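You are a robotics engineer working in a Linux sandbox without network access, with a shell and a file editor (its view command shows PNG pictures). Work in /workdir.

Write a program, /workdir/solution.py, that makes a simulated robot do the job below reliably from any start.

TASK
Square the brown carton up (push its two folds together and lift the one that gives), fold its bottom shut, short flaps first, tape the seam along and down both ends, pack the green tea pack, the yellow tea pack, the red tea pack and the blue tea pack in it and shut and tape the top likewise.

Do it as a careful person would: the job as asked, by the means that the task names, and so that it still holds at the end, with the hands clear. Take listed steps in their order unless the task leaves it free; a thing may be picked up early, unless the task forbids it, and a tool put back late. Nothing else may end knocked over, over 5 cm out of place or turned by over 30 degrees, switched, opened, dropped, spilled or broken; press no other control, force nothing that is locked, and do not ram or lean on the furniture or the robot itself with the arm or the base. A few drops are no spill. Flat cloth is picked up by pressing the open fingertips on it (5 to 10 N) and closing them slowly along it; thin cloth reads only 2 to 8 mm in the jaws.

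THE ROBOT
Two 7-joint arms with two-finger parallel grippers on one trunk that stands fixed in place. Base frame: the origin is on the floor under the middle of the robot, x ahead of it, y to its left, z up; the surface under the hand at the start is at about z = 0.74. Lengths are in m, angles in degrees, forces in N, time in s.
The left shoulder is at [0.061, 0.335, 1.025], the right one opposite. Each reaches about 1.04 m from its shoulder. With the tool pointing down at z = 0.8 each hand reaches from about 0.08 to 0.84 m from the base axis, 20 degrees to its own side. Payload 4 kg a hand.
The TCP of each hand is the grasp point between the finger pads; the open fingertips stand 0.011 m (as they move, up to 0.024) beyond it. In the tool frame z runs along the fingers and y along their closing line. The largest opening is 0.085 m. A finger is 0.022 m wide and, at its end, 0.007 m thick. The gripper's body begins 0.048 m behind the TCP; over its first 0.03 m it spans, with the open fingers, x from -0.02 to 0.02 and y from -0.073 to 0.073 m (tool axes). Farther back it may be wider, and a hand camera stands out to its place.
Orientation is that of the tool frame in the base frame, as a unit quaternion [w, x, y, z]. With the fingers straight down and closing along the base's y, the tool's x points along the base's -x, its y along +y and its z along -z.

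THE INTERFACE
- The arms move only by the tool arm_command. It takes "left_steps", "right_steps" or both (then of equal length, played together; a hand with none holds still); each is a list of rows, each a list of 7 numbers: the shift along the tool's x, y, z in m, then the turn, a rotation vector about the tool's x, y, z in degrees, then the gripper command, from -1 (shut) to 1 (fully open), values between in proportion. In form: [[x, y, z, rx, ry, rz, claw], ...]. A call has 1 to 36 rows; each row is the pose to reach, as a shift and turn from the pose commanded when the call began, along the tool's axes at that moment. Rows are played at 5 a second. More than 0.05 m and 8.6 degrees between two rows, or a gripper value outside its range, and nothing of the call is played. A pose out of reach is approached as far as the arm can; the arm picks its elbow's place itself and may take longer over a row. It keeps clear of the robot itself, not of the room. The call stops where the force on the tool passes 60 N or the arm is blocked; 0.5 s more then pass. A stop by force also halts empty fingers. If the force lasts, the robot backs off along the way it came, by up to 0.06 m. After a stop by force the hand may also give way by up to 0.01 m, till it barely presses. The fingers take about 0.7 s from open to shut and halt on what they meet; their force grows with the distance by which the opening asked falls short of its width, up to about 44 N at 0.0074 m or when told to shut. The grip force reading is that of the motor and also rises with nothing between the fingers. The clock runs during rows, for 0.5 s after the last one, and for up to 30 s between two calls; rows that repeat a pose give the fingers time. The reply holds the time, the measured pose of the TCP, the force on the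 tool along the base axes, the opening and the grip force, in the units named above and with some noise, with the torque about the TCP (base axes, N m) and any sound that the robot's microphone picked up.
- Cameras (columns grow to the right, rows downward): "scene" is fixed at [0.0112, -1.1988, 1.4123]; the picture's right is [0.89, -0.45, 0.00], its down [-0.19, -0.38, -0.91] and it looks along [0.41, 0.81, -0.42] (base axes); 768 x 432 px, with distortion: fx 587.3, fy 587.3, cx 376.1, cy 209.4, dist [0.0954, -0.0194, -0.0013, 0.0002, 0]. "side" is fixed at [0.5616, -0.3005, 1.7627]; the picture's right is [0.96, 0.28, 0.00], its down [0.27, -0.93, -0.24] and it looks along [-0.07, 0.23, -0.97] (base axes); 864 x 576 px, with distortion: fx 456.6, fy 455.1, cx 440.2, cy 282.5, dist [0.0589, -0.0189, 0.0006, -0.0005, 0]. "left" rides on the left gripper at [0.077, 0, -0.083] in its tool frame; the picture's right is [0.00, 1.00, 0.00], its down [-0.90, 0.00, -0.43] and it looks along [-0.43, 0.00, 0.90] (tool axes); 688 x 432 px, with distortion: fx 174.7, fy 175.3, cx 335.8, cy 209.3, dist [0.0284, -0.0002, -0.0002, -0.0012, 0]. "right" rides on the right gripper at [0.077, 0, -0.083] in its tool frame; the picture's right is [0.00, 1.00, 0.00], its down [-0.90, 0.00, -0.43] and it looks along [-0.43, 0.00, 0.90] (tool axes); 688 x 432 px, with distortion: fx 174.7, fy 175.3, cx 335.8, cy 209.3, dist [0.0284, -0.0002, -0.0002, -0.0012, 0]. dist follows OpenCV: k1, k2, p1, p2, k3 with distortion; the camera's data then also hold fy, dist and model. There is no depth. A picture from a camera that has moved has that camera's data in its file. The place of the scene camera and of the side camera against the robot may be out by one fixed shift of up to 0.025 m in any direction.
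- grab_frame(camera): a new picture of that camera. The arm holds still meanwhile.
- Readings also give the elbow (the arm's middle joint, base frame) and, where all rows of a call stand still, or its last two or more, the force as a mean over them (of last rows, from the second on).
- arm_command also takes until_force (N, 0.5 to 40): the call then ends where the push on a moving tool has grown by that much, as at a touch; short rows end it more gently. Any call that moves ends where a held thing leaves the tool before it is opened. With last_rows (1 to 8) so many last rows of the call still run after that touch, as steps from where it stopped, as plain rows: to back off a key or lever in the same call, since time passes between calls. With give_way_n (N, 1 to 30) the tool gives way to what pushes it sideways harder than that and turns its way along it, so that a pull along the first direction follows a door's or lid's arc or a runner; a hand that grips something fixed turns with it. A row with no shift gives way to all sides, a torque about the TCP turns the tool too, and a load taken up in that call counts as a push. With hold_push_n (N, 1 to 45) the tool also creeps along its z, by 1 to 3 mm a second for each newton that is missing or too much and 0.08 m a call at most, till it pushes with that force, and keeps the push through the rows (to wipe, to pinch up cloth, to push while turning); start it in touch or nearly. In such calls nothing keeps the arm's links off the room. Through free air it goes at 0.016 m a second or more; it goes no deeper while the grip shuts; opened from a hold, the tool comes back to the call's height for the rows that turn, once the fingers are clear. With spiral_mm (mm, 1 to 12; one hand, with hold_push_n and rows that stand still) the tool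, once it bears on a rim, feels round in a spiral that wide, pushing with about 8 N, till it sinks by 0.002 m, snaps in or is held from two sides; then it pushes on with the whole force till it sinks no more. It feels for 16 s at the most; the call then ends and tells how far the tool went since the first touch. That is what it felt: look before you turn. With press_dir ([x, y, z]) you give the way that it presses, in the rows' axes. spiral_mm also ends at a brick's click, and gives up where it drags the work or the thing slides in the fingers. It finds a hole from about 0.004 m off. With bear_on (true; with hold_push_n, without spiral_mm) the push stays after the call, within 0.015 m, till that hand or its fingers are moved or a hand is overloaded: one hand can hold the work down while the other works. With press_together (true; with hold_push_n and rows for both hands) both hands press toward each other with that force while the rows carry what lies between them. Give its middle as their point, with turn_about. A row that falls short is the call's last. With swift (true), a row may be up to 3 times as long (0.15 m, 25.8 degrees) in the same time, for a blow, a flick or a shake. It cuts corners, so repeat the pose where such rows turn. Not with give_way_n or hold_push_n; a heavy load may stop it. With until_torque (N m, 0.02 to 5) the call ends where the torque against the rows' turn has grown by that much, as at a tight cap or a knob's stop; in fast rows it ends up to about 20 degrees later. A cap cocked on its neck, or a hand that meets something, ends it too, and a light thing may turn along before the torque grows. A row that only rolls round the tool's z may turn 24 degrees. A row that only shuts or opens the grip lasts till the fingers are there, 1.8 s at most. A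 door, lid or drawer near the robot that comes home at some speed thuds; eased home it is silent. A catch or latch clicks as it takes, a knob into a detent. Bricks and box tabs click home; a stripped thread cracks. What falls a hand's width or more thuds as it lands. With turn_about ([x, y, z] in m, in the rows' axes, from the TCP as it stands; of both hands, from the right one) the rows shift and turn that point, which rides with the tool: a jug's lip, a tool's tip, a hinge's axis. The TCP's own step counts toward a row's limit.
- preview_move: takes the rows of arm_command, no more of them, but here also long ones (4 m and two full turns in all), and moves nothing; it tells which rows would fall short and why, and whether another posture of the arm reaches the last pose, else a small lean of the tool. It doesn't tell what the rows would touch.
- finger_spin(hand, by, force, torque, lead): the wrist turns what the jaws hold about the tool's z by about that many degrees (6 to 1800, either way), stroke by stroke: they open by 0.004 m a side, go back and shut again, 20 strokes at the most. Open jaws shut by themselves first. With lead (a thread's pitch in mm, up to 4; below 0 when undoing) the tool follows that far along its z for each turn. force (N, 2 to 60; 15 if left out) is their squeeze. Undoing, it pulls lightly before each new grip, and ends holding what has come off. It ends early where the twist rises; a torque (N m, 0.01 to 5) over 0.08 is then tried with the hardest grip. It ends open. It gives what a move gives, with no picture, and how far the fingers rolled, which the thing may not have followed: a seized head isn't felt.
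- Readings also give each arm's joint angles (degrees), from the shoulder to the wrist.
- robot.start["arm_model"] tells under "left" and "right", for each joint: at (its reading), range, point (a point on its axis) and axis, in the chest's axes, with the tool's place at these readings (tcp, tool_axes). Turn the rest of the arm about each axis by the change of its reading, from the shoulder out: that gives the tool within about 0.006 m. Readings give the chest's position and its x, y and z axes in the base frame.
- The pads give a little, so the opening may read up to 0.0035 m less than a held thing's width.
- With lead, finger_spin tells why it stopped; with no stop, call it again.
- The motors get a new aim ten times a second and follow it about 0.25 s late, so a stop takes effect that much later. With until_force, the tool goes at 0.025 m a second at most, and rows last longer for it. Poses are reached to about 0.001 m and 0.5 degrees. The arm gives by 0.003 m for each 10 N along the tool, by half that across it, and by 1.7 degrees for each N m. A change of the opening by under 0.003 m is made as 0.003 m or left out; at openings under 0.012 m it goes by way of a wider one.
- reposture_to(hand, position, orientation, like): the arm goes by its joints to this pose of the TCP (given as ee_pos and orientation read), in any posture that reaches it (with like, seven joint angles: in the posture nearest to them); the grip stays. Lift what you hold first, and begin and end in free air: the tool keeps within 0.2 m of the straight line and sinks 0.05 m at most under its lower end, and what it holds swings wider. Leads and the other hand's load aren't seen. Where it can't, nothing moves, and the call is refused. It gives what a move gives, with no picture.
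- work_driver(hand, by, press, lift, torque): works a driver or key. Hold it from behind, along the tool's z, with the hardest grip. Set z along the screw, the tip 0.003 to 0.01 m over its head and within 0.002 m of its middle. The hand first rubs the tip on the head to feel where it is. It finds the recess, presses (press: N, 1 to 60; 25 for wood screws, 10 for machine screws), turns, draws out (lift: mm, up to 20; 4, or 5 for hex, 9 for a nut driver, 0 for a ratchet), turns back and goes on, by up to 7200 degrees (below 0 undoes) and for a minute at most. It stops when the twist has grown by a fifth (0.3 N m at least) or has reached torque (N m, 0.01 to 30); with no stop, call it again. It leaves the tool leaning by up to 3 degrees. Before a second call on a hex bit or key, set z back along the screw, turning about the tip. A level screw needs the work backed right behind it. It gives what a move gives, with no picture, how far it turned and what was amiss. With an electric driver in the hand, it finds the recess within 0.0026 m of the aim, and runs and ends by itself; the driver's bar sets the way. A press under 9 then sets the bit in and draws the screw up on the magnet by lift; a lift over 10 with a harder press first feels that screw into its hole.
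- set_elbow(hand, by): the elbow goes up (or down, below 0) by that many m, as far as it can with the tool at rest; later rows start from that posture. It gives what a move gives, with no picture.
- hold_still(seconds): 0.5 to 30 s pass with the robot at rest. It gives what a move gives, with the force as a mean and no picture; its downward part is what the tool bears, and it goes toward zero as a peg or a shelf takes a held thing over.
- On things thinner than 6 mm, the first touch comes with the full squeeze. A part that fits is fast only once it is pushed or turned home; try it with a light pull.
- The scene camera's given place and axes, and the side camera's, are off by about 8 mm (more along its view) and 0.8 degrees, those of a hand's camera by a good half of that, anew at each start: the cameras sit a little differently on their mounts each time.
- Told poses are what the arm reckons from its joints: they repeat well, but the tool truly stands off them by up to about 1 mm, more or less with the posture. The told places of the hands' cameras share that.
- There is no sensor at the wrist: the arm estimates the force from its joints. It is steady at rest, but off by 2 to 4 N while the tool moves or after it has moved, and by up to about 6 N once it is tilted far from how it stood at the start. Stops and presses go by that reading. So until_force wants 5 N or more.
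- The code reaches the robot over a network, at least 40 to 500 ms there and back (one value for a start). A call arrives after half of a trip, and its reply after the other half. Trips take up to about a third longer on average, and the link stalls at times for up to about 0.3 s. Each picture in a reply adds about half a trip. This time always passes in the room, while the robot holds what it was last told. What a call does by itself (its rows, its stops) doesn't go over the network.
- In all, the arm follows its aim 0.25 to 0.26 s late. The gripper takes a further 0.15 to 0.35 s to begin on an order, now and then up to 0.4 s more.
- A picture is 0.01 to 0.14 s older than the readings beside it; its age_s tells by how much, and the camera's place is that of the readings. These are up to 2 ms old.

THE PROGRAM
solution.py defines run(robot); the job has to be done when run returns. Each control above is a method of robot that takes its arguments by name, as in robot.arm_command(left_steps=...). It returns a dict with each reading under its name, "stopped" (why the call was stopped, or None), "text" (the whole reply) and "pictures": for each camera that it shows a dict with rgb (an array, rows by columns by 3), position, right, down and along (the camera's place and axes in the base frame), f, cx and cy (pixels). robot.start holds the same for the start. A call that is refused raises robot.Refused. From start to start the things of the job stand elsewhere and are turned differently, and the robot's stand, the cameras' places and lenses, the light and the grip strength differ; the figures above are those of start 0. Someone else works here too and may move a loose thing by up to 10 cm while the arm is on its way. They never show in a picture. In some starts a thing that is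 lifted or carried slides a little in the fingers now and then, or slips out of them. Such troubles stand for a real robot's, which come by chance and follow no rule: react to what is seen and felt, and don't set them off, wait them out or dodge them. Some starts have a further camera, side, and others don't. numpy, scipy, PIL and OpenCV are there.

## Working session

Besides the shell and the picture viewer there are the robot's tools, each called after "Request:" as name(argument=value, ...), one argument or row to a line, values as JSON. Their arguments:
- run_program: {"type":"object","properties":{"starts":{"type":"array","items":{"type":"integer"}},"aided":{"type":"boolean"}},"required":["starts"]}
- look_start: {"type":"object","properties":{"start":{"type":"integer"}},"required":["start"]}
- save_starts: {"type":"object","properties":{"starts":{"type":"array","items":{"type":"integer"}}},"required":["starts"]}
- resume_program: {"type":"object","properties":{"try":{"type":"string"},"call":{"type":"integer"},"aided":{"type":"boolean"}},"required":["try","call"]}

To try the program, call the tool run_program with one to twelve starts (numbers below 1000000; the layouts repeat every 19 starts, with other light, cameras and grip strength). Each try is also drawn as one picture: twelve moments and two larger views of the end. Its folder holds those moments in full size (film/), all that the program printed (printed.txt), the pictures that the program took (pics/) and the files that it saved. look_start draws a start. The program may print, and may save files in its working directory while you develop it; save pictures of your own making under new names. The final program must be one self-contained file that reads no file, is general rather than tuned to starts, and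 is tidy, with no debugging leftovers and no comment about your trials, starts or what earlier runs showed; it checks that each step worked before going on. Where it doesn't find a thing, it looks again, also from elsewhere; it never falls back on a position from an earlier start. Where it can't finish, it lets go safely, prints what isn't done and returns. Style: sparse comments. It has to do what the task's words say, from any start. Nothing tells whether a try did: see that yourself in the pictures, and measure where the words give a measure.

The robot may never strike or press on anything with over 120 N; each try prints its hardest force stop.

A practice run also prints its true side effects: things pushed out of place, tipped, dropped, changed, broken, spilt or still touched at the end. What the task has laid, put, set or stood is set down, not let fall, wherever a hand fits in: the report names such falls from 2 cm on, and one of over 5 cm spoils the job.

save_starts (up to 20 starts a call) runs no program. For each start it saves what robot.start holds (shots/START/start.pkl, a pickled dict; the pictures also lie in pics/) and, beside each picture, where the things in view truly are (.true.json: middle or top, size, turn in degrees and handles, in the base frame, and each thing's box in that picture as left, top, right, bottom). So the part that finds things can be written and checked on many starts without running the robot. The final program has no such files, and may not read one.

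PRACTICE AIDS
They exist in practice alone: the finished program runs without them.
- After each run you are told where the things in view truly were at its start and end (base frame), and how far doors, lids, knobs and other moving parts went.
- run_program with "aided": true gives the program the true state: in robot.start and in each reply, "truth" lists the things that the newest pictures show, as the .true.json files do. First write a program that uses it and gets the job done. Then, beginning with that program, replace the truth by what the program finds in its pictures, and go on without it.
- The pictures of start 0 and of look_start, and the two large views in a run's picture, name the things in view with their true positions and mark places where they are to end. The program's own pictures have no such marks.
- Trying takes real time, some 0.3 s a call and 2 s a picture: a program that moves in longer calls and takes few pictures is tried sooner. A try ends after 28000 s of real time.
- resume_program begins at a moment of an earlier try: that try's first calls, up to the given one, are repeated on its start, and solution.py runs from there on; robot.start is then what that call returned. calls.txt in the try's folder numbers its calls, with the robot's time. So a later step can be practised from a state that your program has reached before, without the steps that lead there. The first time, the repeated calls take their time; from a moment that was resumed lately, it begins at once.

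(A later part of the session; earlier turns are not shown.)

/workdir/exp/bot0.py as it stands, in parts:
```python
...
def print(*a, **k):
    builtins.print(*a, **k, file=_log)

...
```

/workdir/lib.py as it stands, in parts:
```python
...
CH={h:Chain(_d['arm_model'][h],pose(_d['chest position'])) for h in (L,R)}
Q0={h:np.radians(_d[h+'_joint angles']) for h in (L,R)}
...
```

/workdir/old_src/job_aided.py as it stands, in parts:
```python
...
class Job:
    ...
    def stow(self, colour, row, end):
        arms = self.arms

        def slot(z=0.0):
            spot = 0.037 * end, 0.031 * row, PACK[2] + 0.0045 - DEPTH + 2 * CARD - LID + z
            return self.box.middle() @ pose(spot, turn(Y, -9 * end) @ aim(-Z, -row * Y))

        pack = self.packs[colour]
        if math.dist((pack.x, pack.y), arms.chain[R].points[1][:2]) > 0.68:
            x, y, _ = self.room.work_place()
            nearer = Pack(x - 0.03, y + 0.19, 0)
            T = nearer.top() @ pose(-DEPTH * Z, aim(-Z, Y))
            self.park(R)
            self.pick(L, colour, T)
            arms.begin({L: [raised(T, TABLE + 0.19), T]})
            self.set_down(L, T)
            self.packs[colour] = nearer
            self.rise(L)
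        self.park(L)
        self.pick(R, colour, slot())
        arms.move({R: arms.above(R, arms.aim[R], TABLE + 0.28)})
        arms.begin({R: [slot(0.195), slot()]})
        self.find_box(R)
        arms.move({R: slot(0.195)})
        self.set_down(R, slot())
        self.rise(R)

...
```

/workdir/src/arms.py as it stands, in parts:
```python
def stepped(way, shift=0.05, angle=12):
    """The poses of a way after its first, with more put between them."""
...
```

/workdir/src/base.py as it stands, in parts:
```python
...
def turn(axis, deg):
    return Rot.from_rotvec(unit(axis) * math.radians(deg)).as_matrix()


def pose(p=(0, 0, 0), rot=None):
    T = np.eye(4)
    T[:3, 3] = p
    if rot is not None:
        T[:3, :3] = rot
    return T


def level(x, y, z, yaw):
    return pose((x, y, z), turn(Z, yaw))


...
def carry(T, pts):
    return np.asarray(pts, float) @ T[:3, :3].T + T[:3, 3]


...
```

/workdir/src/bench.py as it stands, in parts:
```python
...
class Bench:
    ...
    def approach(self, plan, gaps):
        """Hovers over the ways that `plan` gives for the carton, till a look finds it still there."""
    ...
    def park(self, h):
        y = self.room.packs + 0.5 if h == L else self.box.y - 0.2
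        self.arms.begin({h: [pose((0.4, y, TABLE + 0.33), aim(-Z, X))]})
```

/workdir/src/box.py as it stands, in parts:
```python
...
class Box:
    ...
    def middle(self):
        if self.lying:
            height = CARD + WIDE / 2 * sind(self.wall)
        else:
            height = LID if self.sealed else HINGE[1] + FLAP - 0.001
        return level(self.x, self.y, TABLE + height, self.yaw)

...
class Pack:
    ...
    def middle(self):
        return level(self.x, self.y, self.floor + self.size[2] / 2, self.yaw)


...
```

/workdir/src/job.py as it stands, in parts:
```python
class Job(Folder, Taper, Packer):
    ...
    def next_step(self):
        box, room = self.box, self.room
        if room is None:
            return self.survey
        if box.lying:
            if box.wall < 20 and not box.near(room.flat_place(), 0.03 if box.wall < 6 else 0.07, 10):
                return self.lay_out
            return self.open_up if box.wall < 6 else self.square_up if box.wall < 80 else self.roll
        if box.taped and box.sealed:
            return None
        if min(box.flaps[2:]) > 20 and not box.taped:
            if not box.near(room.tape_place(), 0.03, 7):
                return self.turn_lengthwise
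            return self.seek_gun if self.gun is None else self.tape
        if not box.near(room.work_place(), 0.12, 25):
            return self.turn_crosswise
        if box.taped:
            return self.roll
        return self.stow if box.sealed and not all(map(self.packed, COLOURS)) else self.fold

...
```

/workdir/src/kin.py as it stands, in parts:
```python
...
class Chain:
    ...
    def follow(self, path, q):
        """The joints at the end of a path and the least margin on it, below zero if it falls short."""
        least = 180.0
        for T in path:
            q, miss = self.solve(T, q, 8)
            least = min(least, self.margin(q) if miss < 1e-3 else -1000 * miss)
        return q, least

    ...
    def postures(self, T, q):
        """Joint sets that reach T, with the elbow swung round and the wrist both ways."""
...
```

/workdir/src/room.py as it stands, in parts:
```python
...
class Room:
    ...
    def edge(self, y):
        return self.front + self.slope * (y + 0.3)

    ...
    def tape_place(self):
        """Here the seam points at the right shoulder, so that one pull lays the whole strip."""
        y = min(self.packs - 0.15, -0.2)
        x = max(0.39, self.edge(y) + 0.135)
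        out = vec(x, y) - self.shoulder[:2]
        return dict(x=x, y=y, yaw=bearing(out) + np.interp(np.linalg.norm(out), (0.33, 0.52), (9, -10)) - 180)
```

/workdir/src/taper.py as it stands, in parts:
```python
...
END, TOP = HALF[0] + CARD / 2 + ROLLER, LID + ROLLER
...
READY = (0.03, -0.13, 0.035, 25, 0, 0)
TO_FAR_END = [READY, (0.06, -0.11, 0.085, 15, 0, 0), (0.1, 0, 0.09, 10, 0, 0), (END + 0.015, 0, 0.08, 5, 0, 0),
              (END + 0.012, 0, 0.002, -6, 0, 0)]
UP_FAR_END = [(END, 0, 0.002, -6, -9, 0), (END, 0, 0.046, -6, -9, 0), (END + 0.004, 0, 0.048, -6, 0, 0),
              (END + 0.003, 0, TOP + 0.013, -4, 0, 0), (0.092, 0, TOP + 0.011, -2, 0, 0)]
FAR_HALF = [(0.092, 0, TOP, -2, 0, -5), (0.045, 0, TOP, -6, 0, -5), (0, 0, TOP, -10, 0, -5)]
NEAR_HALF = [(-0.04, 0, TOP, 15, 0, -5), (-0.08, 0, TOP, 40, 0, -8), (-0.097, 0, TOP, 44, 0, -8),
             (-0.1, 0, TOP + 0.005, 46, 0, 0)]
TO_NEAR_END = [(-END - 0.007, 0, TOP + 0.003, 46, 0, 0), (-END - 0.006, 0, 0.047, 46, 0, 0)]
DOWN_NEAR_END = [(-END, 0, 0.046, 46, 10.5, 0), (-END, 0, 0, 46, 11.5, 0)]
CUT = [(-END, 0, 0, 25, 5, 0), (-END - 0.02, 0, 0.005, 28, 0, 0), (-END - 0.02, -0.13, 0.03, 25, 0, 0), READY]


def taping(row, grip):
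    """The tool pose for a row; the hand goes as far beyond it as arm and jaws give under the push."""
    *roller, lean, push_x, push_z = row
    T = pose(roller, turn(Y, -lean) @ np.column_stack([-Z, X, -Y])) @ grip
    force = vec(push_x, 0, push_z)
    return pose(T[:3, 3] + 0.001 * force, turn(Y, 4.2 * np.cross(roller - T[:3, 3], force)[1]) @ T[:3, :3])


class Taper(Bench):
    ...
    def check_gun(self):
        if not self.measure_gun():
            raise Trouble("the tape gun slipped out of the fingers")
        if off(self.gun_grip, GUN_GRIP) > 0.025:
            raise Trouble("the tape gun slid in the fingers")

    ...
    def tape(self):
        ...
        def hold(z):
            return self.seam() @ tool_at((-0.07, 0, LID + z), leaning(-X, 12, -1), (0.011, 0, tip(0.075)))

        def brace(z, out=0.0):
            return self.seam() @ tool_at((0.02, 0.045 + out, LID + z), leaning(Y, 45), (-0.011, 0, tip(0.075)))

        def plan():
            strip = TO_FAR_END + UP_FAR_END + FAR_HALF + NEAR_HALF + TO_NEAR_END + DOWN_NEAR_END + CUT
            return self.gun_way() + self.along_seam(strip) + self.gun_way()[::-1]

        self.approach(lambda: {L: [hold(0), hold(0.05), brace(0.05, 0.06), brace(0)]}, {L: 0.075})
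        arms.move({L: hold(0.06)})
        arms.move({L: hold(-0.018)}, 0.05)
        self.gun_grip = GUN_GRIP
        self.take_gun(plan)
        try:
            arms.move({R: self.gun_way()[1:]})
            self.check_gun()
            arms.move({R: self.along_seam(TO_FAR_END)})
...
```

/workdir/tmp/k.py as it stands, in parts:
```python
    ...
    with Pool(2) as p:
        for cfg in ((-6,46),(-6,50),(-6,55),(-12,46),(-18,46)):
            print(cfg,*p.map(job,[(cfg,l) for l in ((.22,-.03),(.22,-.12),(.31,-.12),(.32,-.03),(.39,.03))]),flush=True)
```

View /workdir/tmp/a.png

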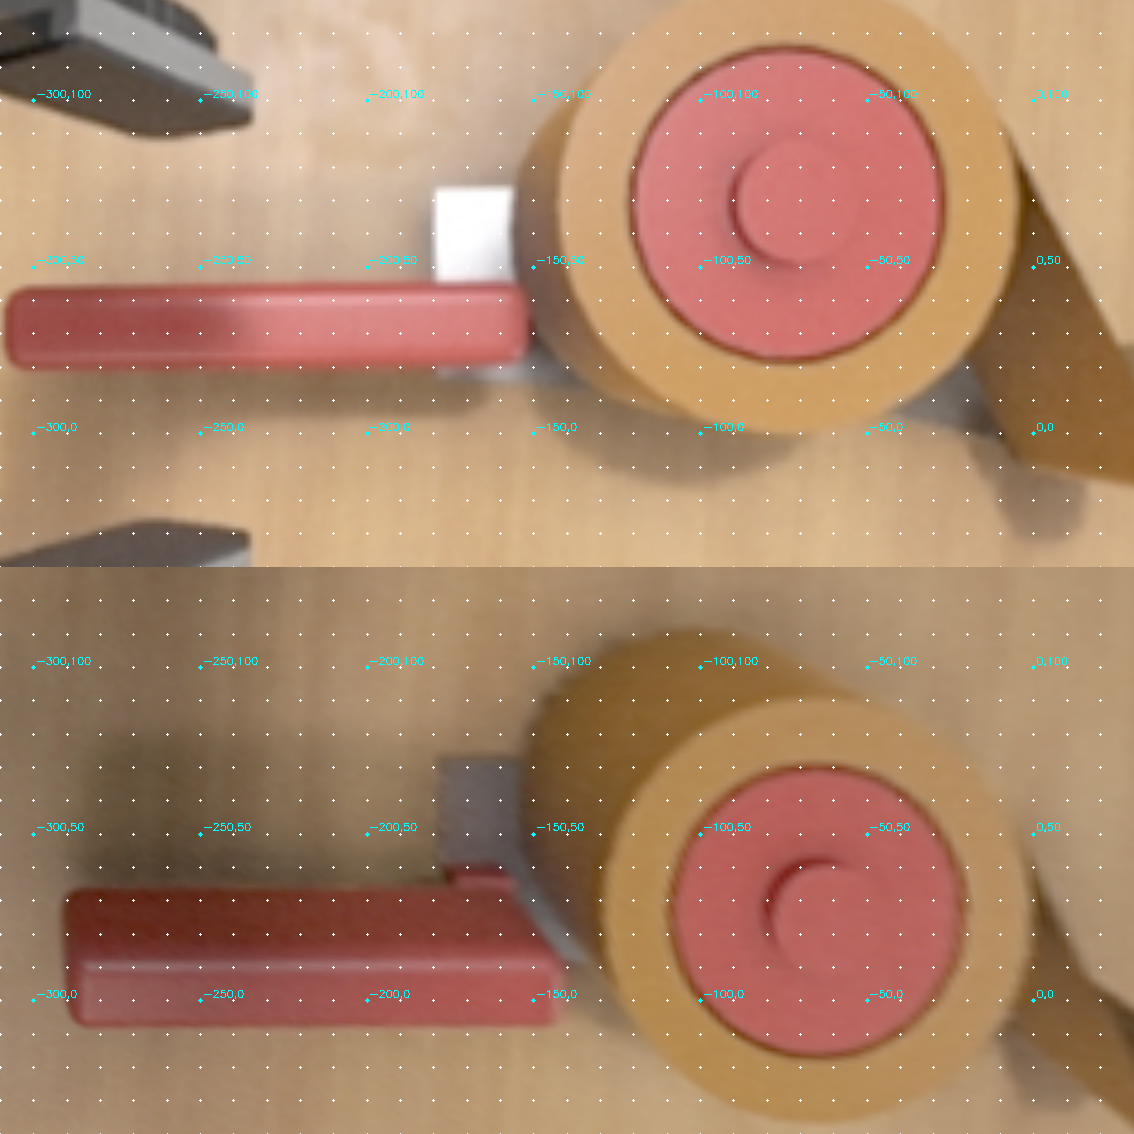

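```bash
cd /workdir && sed -i 's/((-6,46),(-6,50),(-6,55),(-12,46),(-18,46))/((0,46),(3,46),(6,46),(3,43))/; s/(.39,.03)))/(.375,.03),(.40,0)))/; s/(.39,.03))\])/(.375,.03),(.40,0))])/' tmp/k.py && ./py tmp/k.py
```

```text
[[ 0.06   -0.33    0.8965]
 [ 0.0572 -0.3346  1.0249]]
(0, 46)  15/ 76  14/ 65 |  17/ 71  16/ 59 |  13/ 95  11/ 87 |  11/113   9/106 |   7/164   5/160 |   4/191   3/187 |
(3, 46)  15/ 76  14/ 65 |  17/ 71  16/ 59 |  13/ 95  11/ 87 |  11/113   9/106 |   7/164   5/160 |   4/191   3/187 |
(6, 46)  15/ 76  14/ 65 |  17/ 71  16/ 59 |  13/ 95  11/ 87 |  11/113   9/106 |   7/164   5/160 |   4/191   3/187 |
(3, 43)  16/ 89  14/ 71 |  18/ 81  16/ 62 |  13/109  11/ 95 |  12/126  10/115 |   8/177   6/169 |   4/203   4/196 |
```

```bash
cd /workdir && python3 - <<'E'
import re
s=open('src/taper.py').read()
a=s.index('TO_FAR_END = '); b=s.index('def taping')
s=s[:a]+'''TO_FAR_END = [READY, (0.06, -0.11, 0.085, 15, 0, 0), (0.1, 0, 0.09, 10, 0, 0), (END + 0.015, 0, 0.08, 5, 0, 0),
              (END + 0.012, 0, 0.002, 0, 0, 0)]
UP_FAR_END = [(END, 0, 0.002, 0, -9.5, 0), (END, 0, 0.046, 0, -9.5, 0), (END + 0.004, 0, 0.048, 0, 0, 0),
              (END + 0.003, 0, TOP + 0.013, 0, 0, 0), (0.092, 0, TOP + 0.011, -2, 0, 0)]
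FAR_HALF = [(0.092, 0, TOP, -2, 0, -5), (0.045, 0, TOP, -6, 0, -5), (0, 0, TOP, -10, 0, -5)]
NEAR_HALF = [(-0.04, 0, TOP, 15, 0, -5), (-0.08, 0, TOP, 40, 0, -8), (-0.097, 0, TOP, 44, 0, -8),
             (-0.1, 0, TOP + 0.005, 46, 0, 0)]
TO_NEAR_END = [(-END - 0.007, 0, TOP + 0.003, 47, 0, 0), (-END - 0.006, 0, 0.047, 48, 0, 0)]
DOWN_NEAR_END = [(-END, 0, 0.046, 48, 10.5, 0), (-END, 0, 0, 48, 11.5, 0)]
CUT = [(-END, 0, 0, 25, 8, 0), (-END - 0.02, 0, 0.005, 28, 0, 0), (-END - 0.02, -0.13, 0.03, 25, 0, 0), READY]


'''+s[b:]
s=s.replace('''    return pose(T[:3, 3] + 0.001 * force, turn(Y, 4.2 * np.cross(roller - T[:3, 3], force)[1]) @ T[:3, :3])''',
'''    twist = 5.2 * np.cross(roller - T[:3, 3], force)[1]
    return pose(T[:3, 3] + force * (0.0004, 0, 0.001), turn(Y, twist) @ T[:3, :3])''')
s=s.replace("GUN_GRIP) > 0.025","GUN_GRIP) > 0.04")
s=s.replace('''        self.approach(lambda: {L: [hold(0)''','''        self.park(R)
        self.approach(lambda: {L: [hold(0)''')
open('src/taper.py','w').write(s)
s=open('src/room.py').read()
s=s.replace("x = max(0.39, self.edge(y) + 0.135)","x = max(0.415, self.edge(y) + 0.13)")
open('src/room.py','w').write(s)
E
cat > tmp/k.py <<'E'
from lib import *
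from multiprocessing import Pool
def margin(w):
    ch=CH[R]; path=w[:1]+stepped(w); best=-99
    for q in ch.postures(w[0],Q0[R]):
        if ch.margin(q)>best: best=max(best,ch.follow(path,q)[1])
    return best
def job(a):
    (beta,dy),(front,packs)=a
    grip=pose((-0.183, 0.031, 0.004), turn(Y, -beta) @ aim(-Z, X))
    r=object.__new__(Room); r.front,r.slope,r.packs,r.shoulder=front,-0.08,packs,CH[R].points[1]
    out=[]
    for sealed in (False,True):
        S=Box(**r.tape_place(),wall=90,lying=False,sealed=sealed).middle()@level(0,0,0,180+dy)
        rows=TO_FAR_END+UP_FAR_END+FAR_HALF+NEAR_HALF+TO_NEAR_END+DOWN_NEAR_END
        w=[S@taping(q,grip) for q in rows]
        G=S@taping((*rows[-1][:4],0,0),grip)@inv(grip)
        out.append('%3d/%3d'%(margin(w),1000*np.linalg.norm(carry(G,(-.29,.031,0))-CH[R].points[1])))
    return ' '.join(out)+' |'
if __name__=='__main__':
    with Pool(2) as p:
        for cfg in ((30,0),(30,-5),(30,5),(38,0),(38,-5),(38,5)):
            print('%-9s'%(cfg,),*p.map(job,[(cfg,l) for l in ((.22,-.03),(.22,-.12),(.31,-.12),(.32,-.03),(.375,.03),(.40,0))]),flush=True)
E
./py tmp/k.py
```

```text
(30, 0)    13/ 92  12/ 77 |  15/ 82  14/ 64 |  13/ 94  11/ 79 |  11/111   9/ 98 |   6/161   5/152 |   4/186   3/179 |
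(30, -5)    7/ 90   6/ 74 |   9/ 75   8/ 55 |   7/ 93   5/ 77 |   4/113   3/101 |   0/169 -19/161 | -21/197 -38/190 |
(30, 5)    14/104  18/ 90 |  15/ 98  19/ 83 |  13/105  17/ 92 |  12/117  16/105 |   7/159  12/150 |   1/181  10/174 |
(38, 0)     9/ 92   7/ 77 |  12/ 82   9/ 64 |   9/ 94   7/ 79 |   7/111   4/ 98 |   2/161  -7/152 |   0/186 -30/179 |
(38, -5)    4/ 90   1/ 74 |   6/ 75   4/ 55 |   3/ 93   1/ 77 |   1/113 -17/101 | -48/169 -73/161 | -65/197 -96/190 |
(38, 5)    12/104  13/ 90 |  13/ 98  15/ 83 |  11/105  13/ 92 |  10/117  11/105 |   2/159   6/150 | -27/181   4/174 |
```

```bash
cd /workdir && sed -i 's/(0.33, 0.52), (9, -10))/(0.33, 0.52), (14, -6))/' src/room.py && sed -i 's/room.tape_place(), 0.03, 7)/room.tape_place(), 0.02, 4)/' src/job.py && ./mk troubles=4
```

```text
(no output)
```

Request:
run_program(
  starts=[16,9,14],
  aided=true,
)

```text
start 16: the program ran to its end; ended at 829 s after 419 calls; force stops 0; side effects: none; picture: runs/046_start16/film.png
truly, at the start (base frame, m): brown carton middle [0.39, -0.14, 0.742], turned -86.0 degrees; tea pack middle [0.247, 0.161, 0.78], turned -179.0 degrees; brown carton inside top [0.346, -0.143, 0.813], turned -86.0 degrees; tea pack middle [0.561, 0.134, 0.78], turned -102.0 degrees; tea pack middle [0.245, 0.012, 0.78], turned -16.0 degrees; tea pack middle [0.381, 0.081, 0.78], turned 77.0 degrees; brown carton left wall middle [0.388, -0.11, 0.748], turned to 2.0 degrees (shut 90.0, open 0.0); brown carton left top flap middle [0.47, -0.103, 0.748], turned to 0.0 degrees (shut 90.0, open 0.0); brown carton front top flap middle [0.477, -0.133, 0.742], turned to 0.0 degrees (shut 90.0, open 0.0); brown carton back wall middle [0.401, -0.279, 0.751], turned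 to 178.0 degrees (shut 90.0, open 0.0); brown carton back top flap middle [0.487, -0.272, 0.751], turned to 0.0 degrees (shut 90.0, open 0.0); brown carton left bottom flap middle [0.306, -0.116, 0.748], turned to 0.0 degrees (shut 90.0, open 0.0); brown carton front bottom flap middle [0.304, -0.146, 0.742], turned to 0.0 degrees (shut 90.0, open 0.0); brown carton right wall middle [0.404, -0.309, 0.744], turned to 2.0 degrees (shut 90.0, open 0.0); brown carton right top flap middle [0.486, -0.303, 0.744], turned to -0.0 degrees (shut 90.0, open 0.0); brown carton back bottom flap middle [0.315, -0.286, 0.751], turned to 0.0 degrees (shut 90.0, open 0.0)
truly, at the end (base frame, m): brown carton middle [0.454, -0.262, 0.792], turned -151.0 degrees; tea pack middle [0.483, -0.201, 0.787], turned -152.0 degrees; brown carton inside top [0.419, -0.199, 0.748], turned -151.0 degrees; tea pack middle [0.397, -0.249, 0.787], turned -151.0 degrees; tea pack middle [0.449, -0.145, 0.787], turned -151.0 degrees; tea pack middle [0.363, -0.196, 0.787], turned -151.0 degrees; brown carton left top flap middle [0.477, -0.167, 0.839], turned to 90.0 degrees (shut 90.0, open 0.0); brown carton right top flap middle [0.361, -0.232, 0.839], turned to 90.0 degrees (shut 90.0, open 0.0); brown carton back top flap middle [0.401, -0.168, 0.843], turned to 90.3 degrees (shut 90.0, open 0.0); brown carton front top flap middle [0.436, -0.231, 0.843], turned to 90.3 degrees (shut 90.0, open 0.0); brown carton left wall middle [0.508, -0.15, 0.792], turned to 89.9 degrees (shut 90.0, open 0.0); brown carton right wall middle [0.33, -0.249, 0.792], turned to 89.9 degrees (shut 90.0, open 0.0); brown carton back wall middle [0.384, -0.137, 0.792], turned to 90.1 degrees (shut 90.0, open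 0.0); brown carton left bottom flap middle [0.477, -0.167, 0.745], turned to 89.7 degrees (shut 90.0, open 0.0); brown carton back bottom flap middle [0.401, -0.168, 0.742], turned to 90.0 degrees (shut 90.0, open 0.0); brown carton front bottom flap middle [0.436, -0.231, 0.742], turned to 90.0 degrees (shut 90.0, open 0.0)
truly, parts that move: brown carton left wall turns from 90 (shut) to 0 (open) degrees: 2 at the start, 2 to 135 on the way, 89.9 at the end; brown carton left top flap turns from 90 (shut) to 0 (open) degrees: 0 at the start, -3 to 90.2 on the way, 90 at the end; brown carton front top flap turns from 90 (shut) to 0 (open) degrees: 0 at the start, -0.4 to 90.3 on the way, 90.3 at the end; brown carton back wall turns from 90 (shut) to 0 (open) degrees: 178 at the start, 45 to 178 on the way, 90.1 at the end; brown carton back top flap turns from 90 (shut) to 0 (open) degrees: 0 at the start, -0.4 to 90.4 on the way, 90.3 at the end; brown carton left bottom flap turns from 90 (shut) to 0 (open) degrees: 0 at the start, 0 to 90 on the way, 89.7 at the end; brown carton front bottom flap turns from 90 (shut) to 0 (open) degrees: 0 at the start, -0.4 to 90.4 on the way, 90 at the end; brown carton right wall turns from 90 (shut) to 0 (open) degrees: 2 at the start, 2 to 135 on the way, 89.9 at the end
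stow: the yellow tea pack slipped out of the fingers

start 9: the program ran to its end; ended at 1006 s after 597 calls; force stops 0; side effects: none; picture: runs/046_start9/film.png
truly, at the start (base frame, m): brown carton middle [0.556, -0.137, 0.742], turned -115.0 degrees; tea pack middle [0.663, 0.195, 0.78], turned 174.0 degrees; brown carton inside top [0.515, -0.118, 0.813], turned -115.0 degrees; tea pack middle [0.409, 0.168, 0.78], turned 3.0 degrees; tea pack middle [0.558, 0.078, 0.78], turned -179.0 degrees; tea pack middle [0.56, 0.161, 0.78], turned -159.0 degrees; brown carton back wall middle [0.497, -0.264, 0.751], turned to 178.0 degrees (shut 90.0, open 0.0); brown carton back bottom flap middle [0.419, -0.228, 0.751], turned to 0.0 degrees (shut 90.0, open 0.0); brown carton left wall middle [0.568, -0.109, 0.748], turned to 2.0 degrees (shut 90.0, open 0.0); brown carton front bottom flap middle [0.477, -0.101, 0.742], turned to 0.0 degrees (shut 90.0, open 0.0); brown carton left bottom flap middle [0.493, -0.075, 0.748], turned to 0.0 degrees (shut 90.0, open 0.0); brown carton back top flap middle [0.576, -0.3, 0.751], turned to 0.0 degrees (shut 90.0, open 0.0); brown carton right bottom flap middle [0.41, -0.257, 0.744], turned to -0.0 degrees (shut 90.0, open 0.0); brown carton front top flap middle [0.634, -0.173, 0.742], turned to 0.0 degrees (shut 90.0, open 0.0); brown carton left top flap middle [0.643, -0.144, 0.748], turned to 0.0 degrees (shut 90.0, open 0.0); carton leaflet middle [0.903, -0.121, 0.873], turned -80.0 degrees
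truly, at the end (base frame, m): brown carton middle [0.523, -0.268, 0.792], turned -161.0 degrees; tea pack middle [0.56, -0.209, 0.787], turned -160.0 degrees; brown carton inside top [0.5, -0.2, 0.748], turned -161.0 degrees; tea pack middle [0.464, -0.239, 0.787], turned 19.0 degrees; tea pack middle [0.539, -0.147, 0.787], turned 19.0 degrees; tea pack middle [0.447, -0.188, 0.787], turned 19.0 degrees; brown carton left top flap middle [0.563, -0.178, 0.839], turned to 90.0 degrees (shut 90.0, open 0.0); brown carton right top flap middle [0.438, -0.221, 0.839], turned to 90.0 degrees (shut 90.0, open 0.0); brown carton back top flap middle [0.489, -0.165, 0.843], turned to 90.3 degrees (shut 90.0, open 0.0); brown carton front top flap middle [0.512, -0.234, 0.843], turned to 90.3 degrees (shut 90.0, open 0.0); brown carton left wall middle [0.597, -0.167, 0.792], turned to 89.9 degrees (shut 90.0, open 0.0); brown carton right wall middle [0.404, -0.232, 0.792], turned to 89.9 degrees (shut 90.0, open 0.0); brown carton back wall middle [0.477, -0.132, 0.792], turned to 90.1 degrees (shut 90.0, open 0.0); brown carton left bottom flap middle [0.563, -0.178, 0.745], turned to 89.7 degrees (shut 90.0, open 0.0); brown carton back bottom flap middle [0.489, -0.165, 0.742], turned to 90.0 degrees (shut 90.0, open 0.0); brown carton front bottom flap middle [0.512, -0.234, 0.742], turned to 90.0 degrees (shut 90.0, open 0.0)
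truly, parts that move: brown carton back wall turns from 90 (shut) to 0 (open) degrees: 178 at the start, 45 to 178 on the way, 90.1 at the end; brown carton back bottom flap turns from 90 (shut) to 0 (open) degrees: 0 at the start, 0 to 90.3 on the way, 90 at the end; brown carton left wall turns from 90 (shut) to 0 (open) degrees: 2 at the start, 2 to 135 on the way, 89.9 at the end; brown carton front bottom flap turns from 90 (shut) to 0 (open) degrees: 0 at the start, -0.1 to 90.3 on the way, 90 at the end; brown carton left bottom flap turns from 90 (shut) to 0 (open) degrees: 0 at the start, 0 to 90 on the way, 89.7 at the end; brown carton back top flap turns from 90 (shut) to 0 (open) degrees: 0 at the start, -0.4 to 90.3 on the way, 90.3 at the end; brown carton right bottom flap turns from 90 (shut) to 0 (open) degrees: -0 at the start, -0 to 90 on the way, 89.7 at the end; brown carton front top flap turns from 90 (shut) to 0 (open) degrees: 0 at the start, -1.6 to 90.4 on the way, 90.3 at the end
stow: the green tea pack has been moved
tape: the flaps did not stay shut
tape: the tape did not stick all along
tape: the tape did not stick all along

start 14: the program ran to its end; ended at 845 s after 425 calls; force stops 0; side effects: none; picture: runs/046_start14/film.png
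truly, at the start (base frame, m): brown carton middle [0.433, -0.261, 0.742], turned -76.0 degrees; tea pack middle [0.387, -0.077, 0.78], turned -152.0 degrees; brown carton inside top [0.389, -0.271, 0.813], turned -76.0 degrees; tea pack middle [0.404, 0.026, 0.78], turned -71.0 degrees; tea pack middle [0.503, -0.075, 0.78], turned -66.0 degrees; tea pack middle [0.607, 0.077, 0.78], turned -48.0 degrees; brown carton left wall middle [0.425, -0.231, 0.748], turned to 2.0 degrees (shut 90.0, open 0.0); brown carton left top flap middle [0.505, -0.212, 0.748], turned to 0.0 degrees (shut 90.0, open 0.0); brown carton back wall middle [0.466, -0.396, 0.751], turned to 178.0 degrees (shut 90.0, open 0.0); brown carton front top flap middle [0.517, -0.24, 0.742], turned to 0.0 degrees (shut 90.0, open 0.0); brown carton back top flap middle [0.55, -0.376, 0.751], turned to 0.0 degrees (shut 90.0, open 0.0); brown carton left bottom flap middle [0.345, -0.251, 0.748], turned to 0.0 degrees (shut 90.0, open 0.0); brown carton front bottom flap middle [0.349, -0.281, 0.742], turned to 0.0 degrees (shut 90.0, open 0.0); brown carton back bottom flap middle [0.382, -0.417, 0.751], turned to 0.0 degrees (shut 90.0, open 0.0); brown carton right wall middle [0.473, -0.426, 0.744], turned to 2.0 degrees (shut 90.0, open 0.0); brown carton right top flap middle [0.553, -0.406, 0.744], turned to -0.0 degrees (shut 90.0, open 0.0)
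truly, at the end (base frame, m): brown carton middle [0.43, -0.191, 0.861], turned -158.0 degrees; tea pack middle [0.387, -0.077, 0.78], turned -152.0 degrees; brown carton inside top [0.457, -0.257, 0.906], turned -158.0 degrees; tea pack middle [0.404, 0.026, 0.78], turned -71.0 degrees; tea pack middle [0.581, -0.095, 0.78], turned -65.0 degrees; tea pack middle [0.607, 0.077, 0.78], turned -48.0 degrees; brown carton left bottom flap middle [0.518, -0.233, 0.908], turned to 90.0 degrees (shut 90.0, open 0.0); brown carton right bottom flap middle [0.395, -0.282, 0.908], turned to 90.0 degrees (shut 90.0, open 0.0); brown carton front bottom flap middle [0.443, -0.224, 0.912], turned to 90.3 degrees (shut 90.0, open 0.0); brown carton back bottom flap middle [0.47, -0.291, 0.912], turned to 90.3 degrees (shut 90.0, open 0.0); brown carton right wall middle [0.362, -0.296, 0.861], turned to 89.9 degrees (shut 90.0, open 0.0); brown carton left wall middle [0.551, -0.219, 0.861], turned to 89.9 degrees (shut 90.0, open 0.0); brown carton back wall middle [0.484, -0.324, 0.861], turned to 90.1 degrees (shut 90.0, open 0.0); brown carton right top flap middle [0.362, -0.296, 0.779], turned to -0.0 degrees (shut 90.0, open 0.0); brown carton left top flap middle [0.551, -0.219, 0.779], turned to -0.0 degrees (shut 90.0, open 0.0); brown carton back top flap middle [0.484, -0.324, 0.775], turned to 0.0 degrees (shut 90.0, open 0.0)
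truly, parts that move: brown carton left wall turns from 90 (shut) to 0 (open) degrees: 2 at the start, 2 to 135 on the way, 89.9 at the end; brown carton left top flap turns from 90 (shut) to 0 (open) degrees: 0 at the start, 0 to 0 on the way, -0 at the end; brown carton back wall turns from 90 (shut) to 0 (open) degrees: 178 at the start, 45 to 178 on the way, 90.1 at the end; brown carton front top flap turns from 90 (shut) to 0 (open) degrees: 0 at the start, -3.4 to 2.4 on the way, 0.8 at the end; brown carton back top flap turns from 90 (shut) to 0 (open) degrees: 0 at the start, -0.7 to 3.7 on the way, 0 at the end; brown carton left bottom flap turns from 90 (shut) to 0 (open) degrees: 0 at the start, 0 to 90 on the way, 90 at the end; brown carton front bottom flap turns from 90 (shut) to 0 (open) degrees: 0 at the start, -0.1 to 90.3 on the way, 90.3 at the end; brown carton back bottom flap turns from 90 (shut) to 0 (open) degrees: 0 at the start, 0 to 90.3 on the way, 90.3 at the end
tape: the tape did not stick all along
tape: the tape did not stick all along
tape: the tape did not stick all along
tape: the tape did not stick all along
```

```bash
cd /workdir && ./sm
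```

```text
runs/046_start14 surv lay_ open squa roll fold leng tape tape tape tape tape | repost 8 cpu 47
   min score box 0.31 pack 0.00 gun 0.47 heldgun 0.35 heldpack 0.00 stowed 0.00 sweep 0.36 ##########..#### ##########..#### ##########..#### ##########..#### ##########..####
   17 ~ room 0.308 -0.08 packs -0.117 gun [ 0.513 -0.653] 21 g 0.39,-0.08 y 0.40,0.03 r 0.50,-0.08 b 0.61,0.08
   138 ~ held gun True 0.48 [-1.2  0.3 -2.9] [0.1 8.2 1.6]
   141 ~ held gun True 0.49 [-1.9  1.  -3.3] [0.  4.3 1.5]
   153 !! tape the tape did not stick all along
   203 ~ held gun True 0.38 [ 1.3  0.1 -4.4] [0.  8.  1.6]
   206 ~ held gun True 0.48 [ 1.3  1.  -1.4] [0.1 9.9 1.1]
   218 !! tape the tape did not stick all along
   270 ~ held gun True 0.38 [ 2.1  0.1 -5.7] [0.  8.6 1.8]
   273 ~ held gun True 0.48 [ 2.6  1.3 -0.2] [ 0.1 12.3  1.1]
   285 !! tape the tape did not stick all along
   337 ~ held gun True 0.37 [ 2.2 -0.9 -4.9] [0.  8.8 2.6]
   340 ~ held gun True 0.47 [ 1.9  1.3 -1.1] [ 0.2 11.5  1.2]
   354 !! tape the tape did not stick all along
   365 365 [730] tape:16 L:e0,1,5 F3,1,1 g74.8 m0 >left hand out of reach, approached as far as the arm can: row 2 (row 2: joint 4 at its end (1 is at the shoulder); short by 0.
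   408 ~ held gun True 0.35 [ 1.6  0.1 -5.3] [0.1 8.7 1.7]
   411 ~ held gun True 0.47 [ 2.   1.2 -1.6] [ 0.1 11.2  1.1]
   425 !! tape the tape did not stick all along
   425 STOP troubles
runs/046_start16 surv lay_ open squa roll fold leng tape cros roll roll stow stow stow stow stow stow stow fold leng tape | repost 15 cpu 54
   min score box 0.21 pack 0.42 gun 0.50 heldgun 0.38 heldpack 0.41 stowed 0.29 sweep 0.33 ################ ################
   19 ~ room 0.218 -0.08 packs -0.029 gun [ 0.431 -0.523] 9 g 0.25,0.16 y 0.56,0.13 r 0.25,0.01 b 0.38,0.08
   107 ~ held gun True 0.48 [-1.8  1.   1.4] [ 0.  -6.7  1.5]
   110 ~ held gun True 0.50 [-1.9  1.7  0.3] [-0.  -7.5  1.2]
   117 ~ held gun True 0.50 [-4.   2.3 -1.3] [-0.1 -6.9  0.2]
   131 ~ held gun True 0.48 [-1.1  1.6 -1.5] [-0.  -6.   1.2]
   140 ~ held gun True 0.51 [-4.4  1.9 -0.5] [-0.  -5.9  1.3]
   143 ~ held gun True 0.38 [-6.3  2.1  1.8] [ -0.1 -12.4   0.2]
   197 ~ held pack green 0.41 [-0.   1.   7.1] [0.3 0.  0. ]
   217 ~ held pack yellow 0.54 [0.  5.2 4.3] [-2.6  0.  -0. ]
   236 !! stow the yellow tea pack slipped out of the fingers
   266 ~ box 0.28 0.434 -0.275 y-98.0 w90.0 f[0 0 0 -3]  err -3.2 1.2 y0.2 w-0.1
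   302 ~ held pack blue 0.48 [0.  3.2 5. ] [ 0.1 -0.   0. ]
   366 ~ held gun True 0.43 [-1.7  1.9  1.7] [-0.  -6.7  0.4]
   369 ~ held gun True 0.51 [-2.3  1.6 -1.6] [ 0.  -8.9  1.4]
   376 ~ held gun True 0.51 [-4.8  1.9 -3.6] [-0.1 -8.6  0.3]
   390 ~ held gun True 0.49 [-2.7  2.  -3. ] [-0.  -7.9  0.6]
   399 ~ held gun True 0.48 [-11.8   1.2  -2.8] [ 0.  -8.9  1.1]
   402 ~ held gun True 0.54 [-12.2   2.9  -4.9] [ -0.1 -13.2  -0.1]
   419 END []
runs/046_start9 surv lay_ open squa roll fold leng tape cros roll roll stow stow stow stow stow stow stow fold leng tape tape tape leng tape | repost 6 cpu 66
   min score box 0.23 pack 0.27 gun 0.53 heldgun 0.28 heldpack 0.39 stowed 0.33 sweep 0.24 ################ ###########.#### ###########.#### ################
   17 ~ room 0.371 -0.07 packs 0.037 gun [ 0.665 -0.497] -1 g 0.66,0.19 y 0.41,0.17 r 0.56,0.08 b 0.56,0.16
   204 !! stow the green tea pack has been moved
   341 ~ held gun True 0.28 [-7.1  0.2 11.1] [ 0.  -6.3  1.1]
   344 ~ held gun True 0.48 [-11.2   1.2  23.5] [ 0.1 -3.1  1.2]
   351 ~ held gun True 0.50 [-12.9   1.8  22.9] [ 0.  -2.5 -0.2]
   365 ~ held gun True 0.46 [-11.6   1.1  23.2] [ 0.  -2.9  0.3]
   374 ~ held gun True 0.43 [-10.    1.   29.8] [ 0.  -6.7 -0. ]
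   378 ~ held gun True 0.34 [-10.    2.2  40.4] [  0.1 -13.9   1.2]
   390 !! tape the flaps did not stay shut
   410 ~ held gun True 0.54 [-6.5  1.2  0.8] [-0.  -3.3  1.2]
   417 ~ held gun True 0.52 [-8.1  1.4 -0.8] [-0.  -2.6  0.7]
   431 ~ held gun True 0.48 [-7.2  0.8  0.1] [-0.  -1.1  0.9]
   440 ~ held gun True 0.41 [-5.7  1.  -5.1] [0.1 4.9 1.5]
   443 ~ held gun True 0.36 [-8.4  1.7  5.4] [ 0.  -0.8  0.4]
   455 !! tape the tape did not stick all along
   505 ~ held gun True 0.50 [0.2 0.3 0.7] [0.  8.1 1.5]
   508 ~ held gun True 0.51 [ 0.7 -0.   0. ] [0.1 8.  1.4]
   520 !! tape the tape did not stick all along
   579 ~ held gun True 0.51 [-1.2  1.2  0.5] [-0.   4.3  1.6]
   597 END []
```

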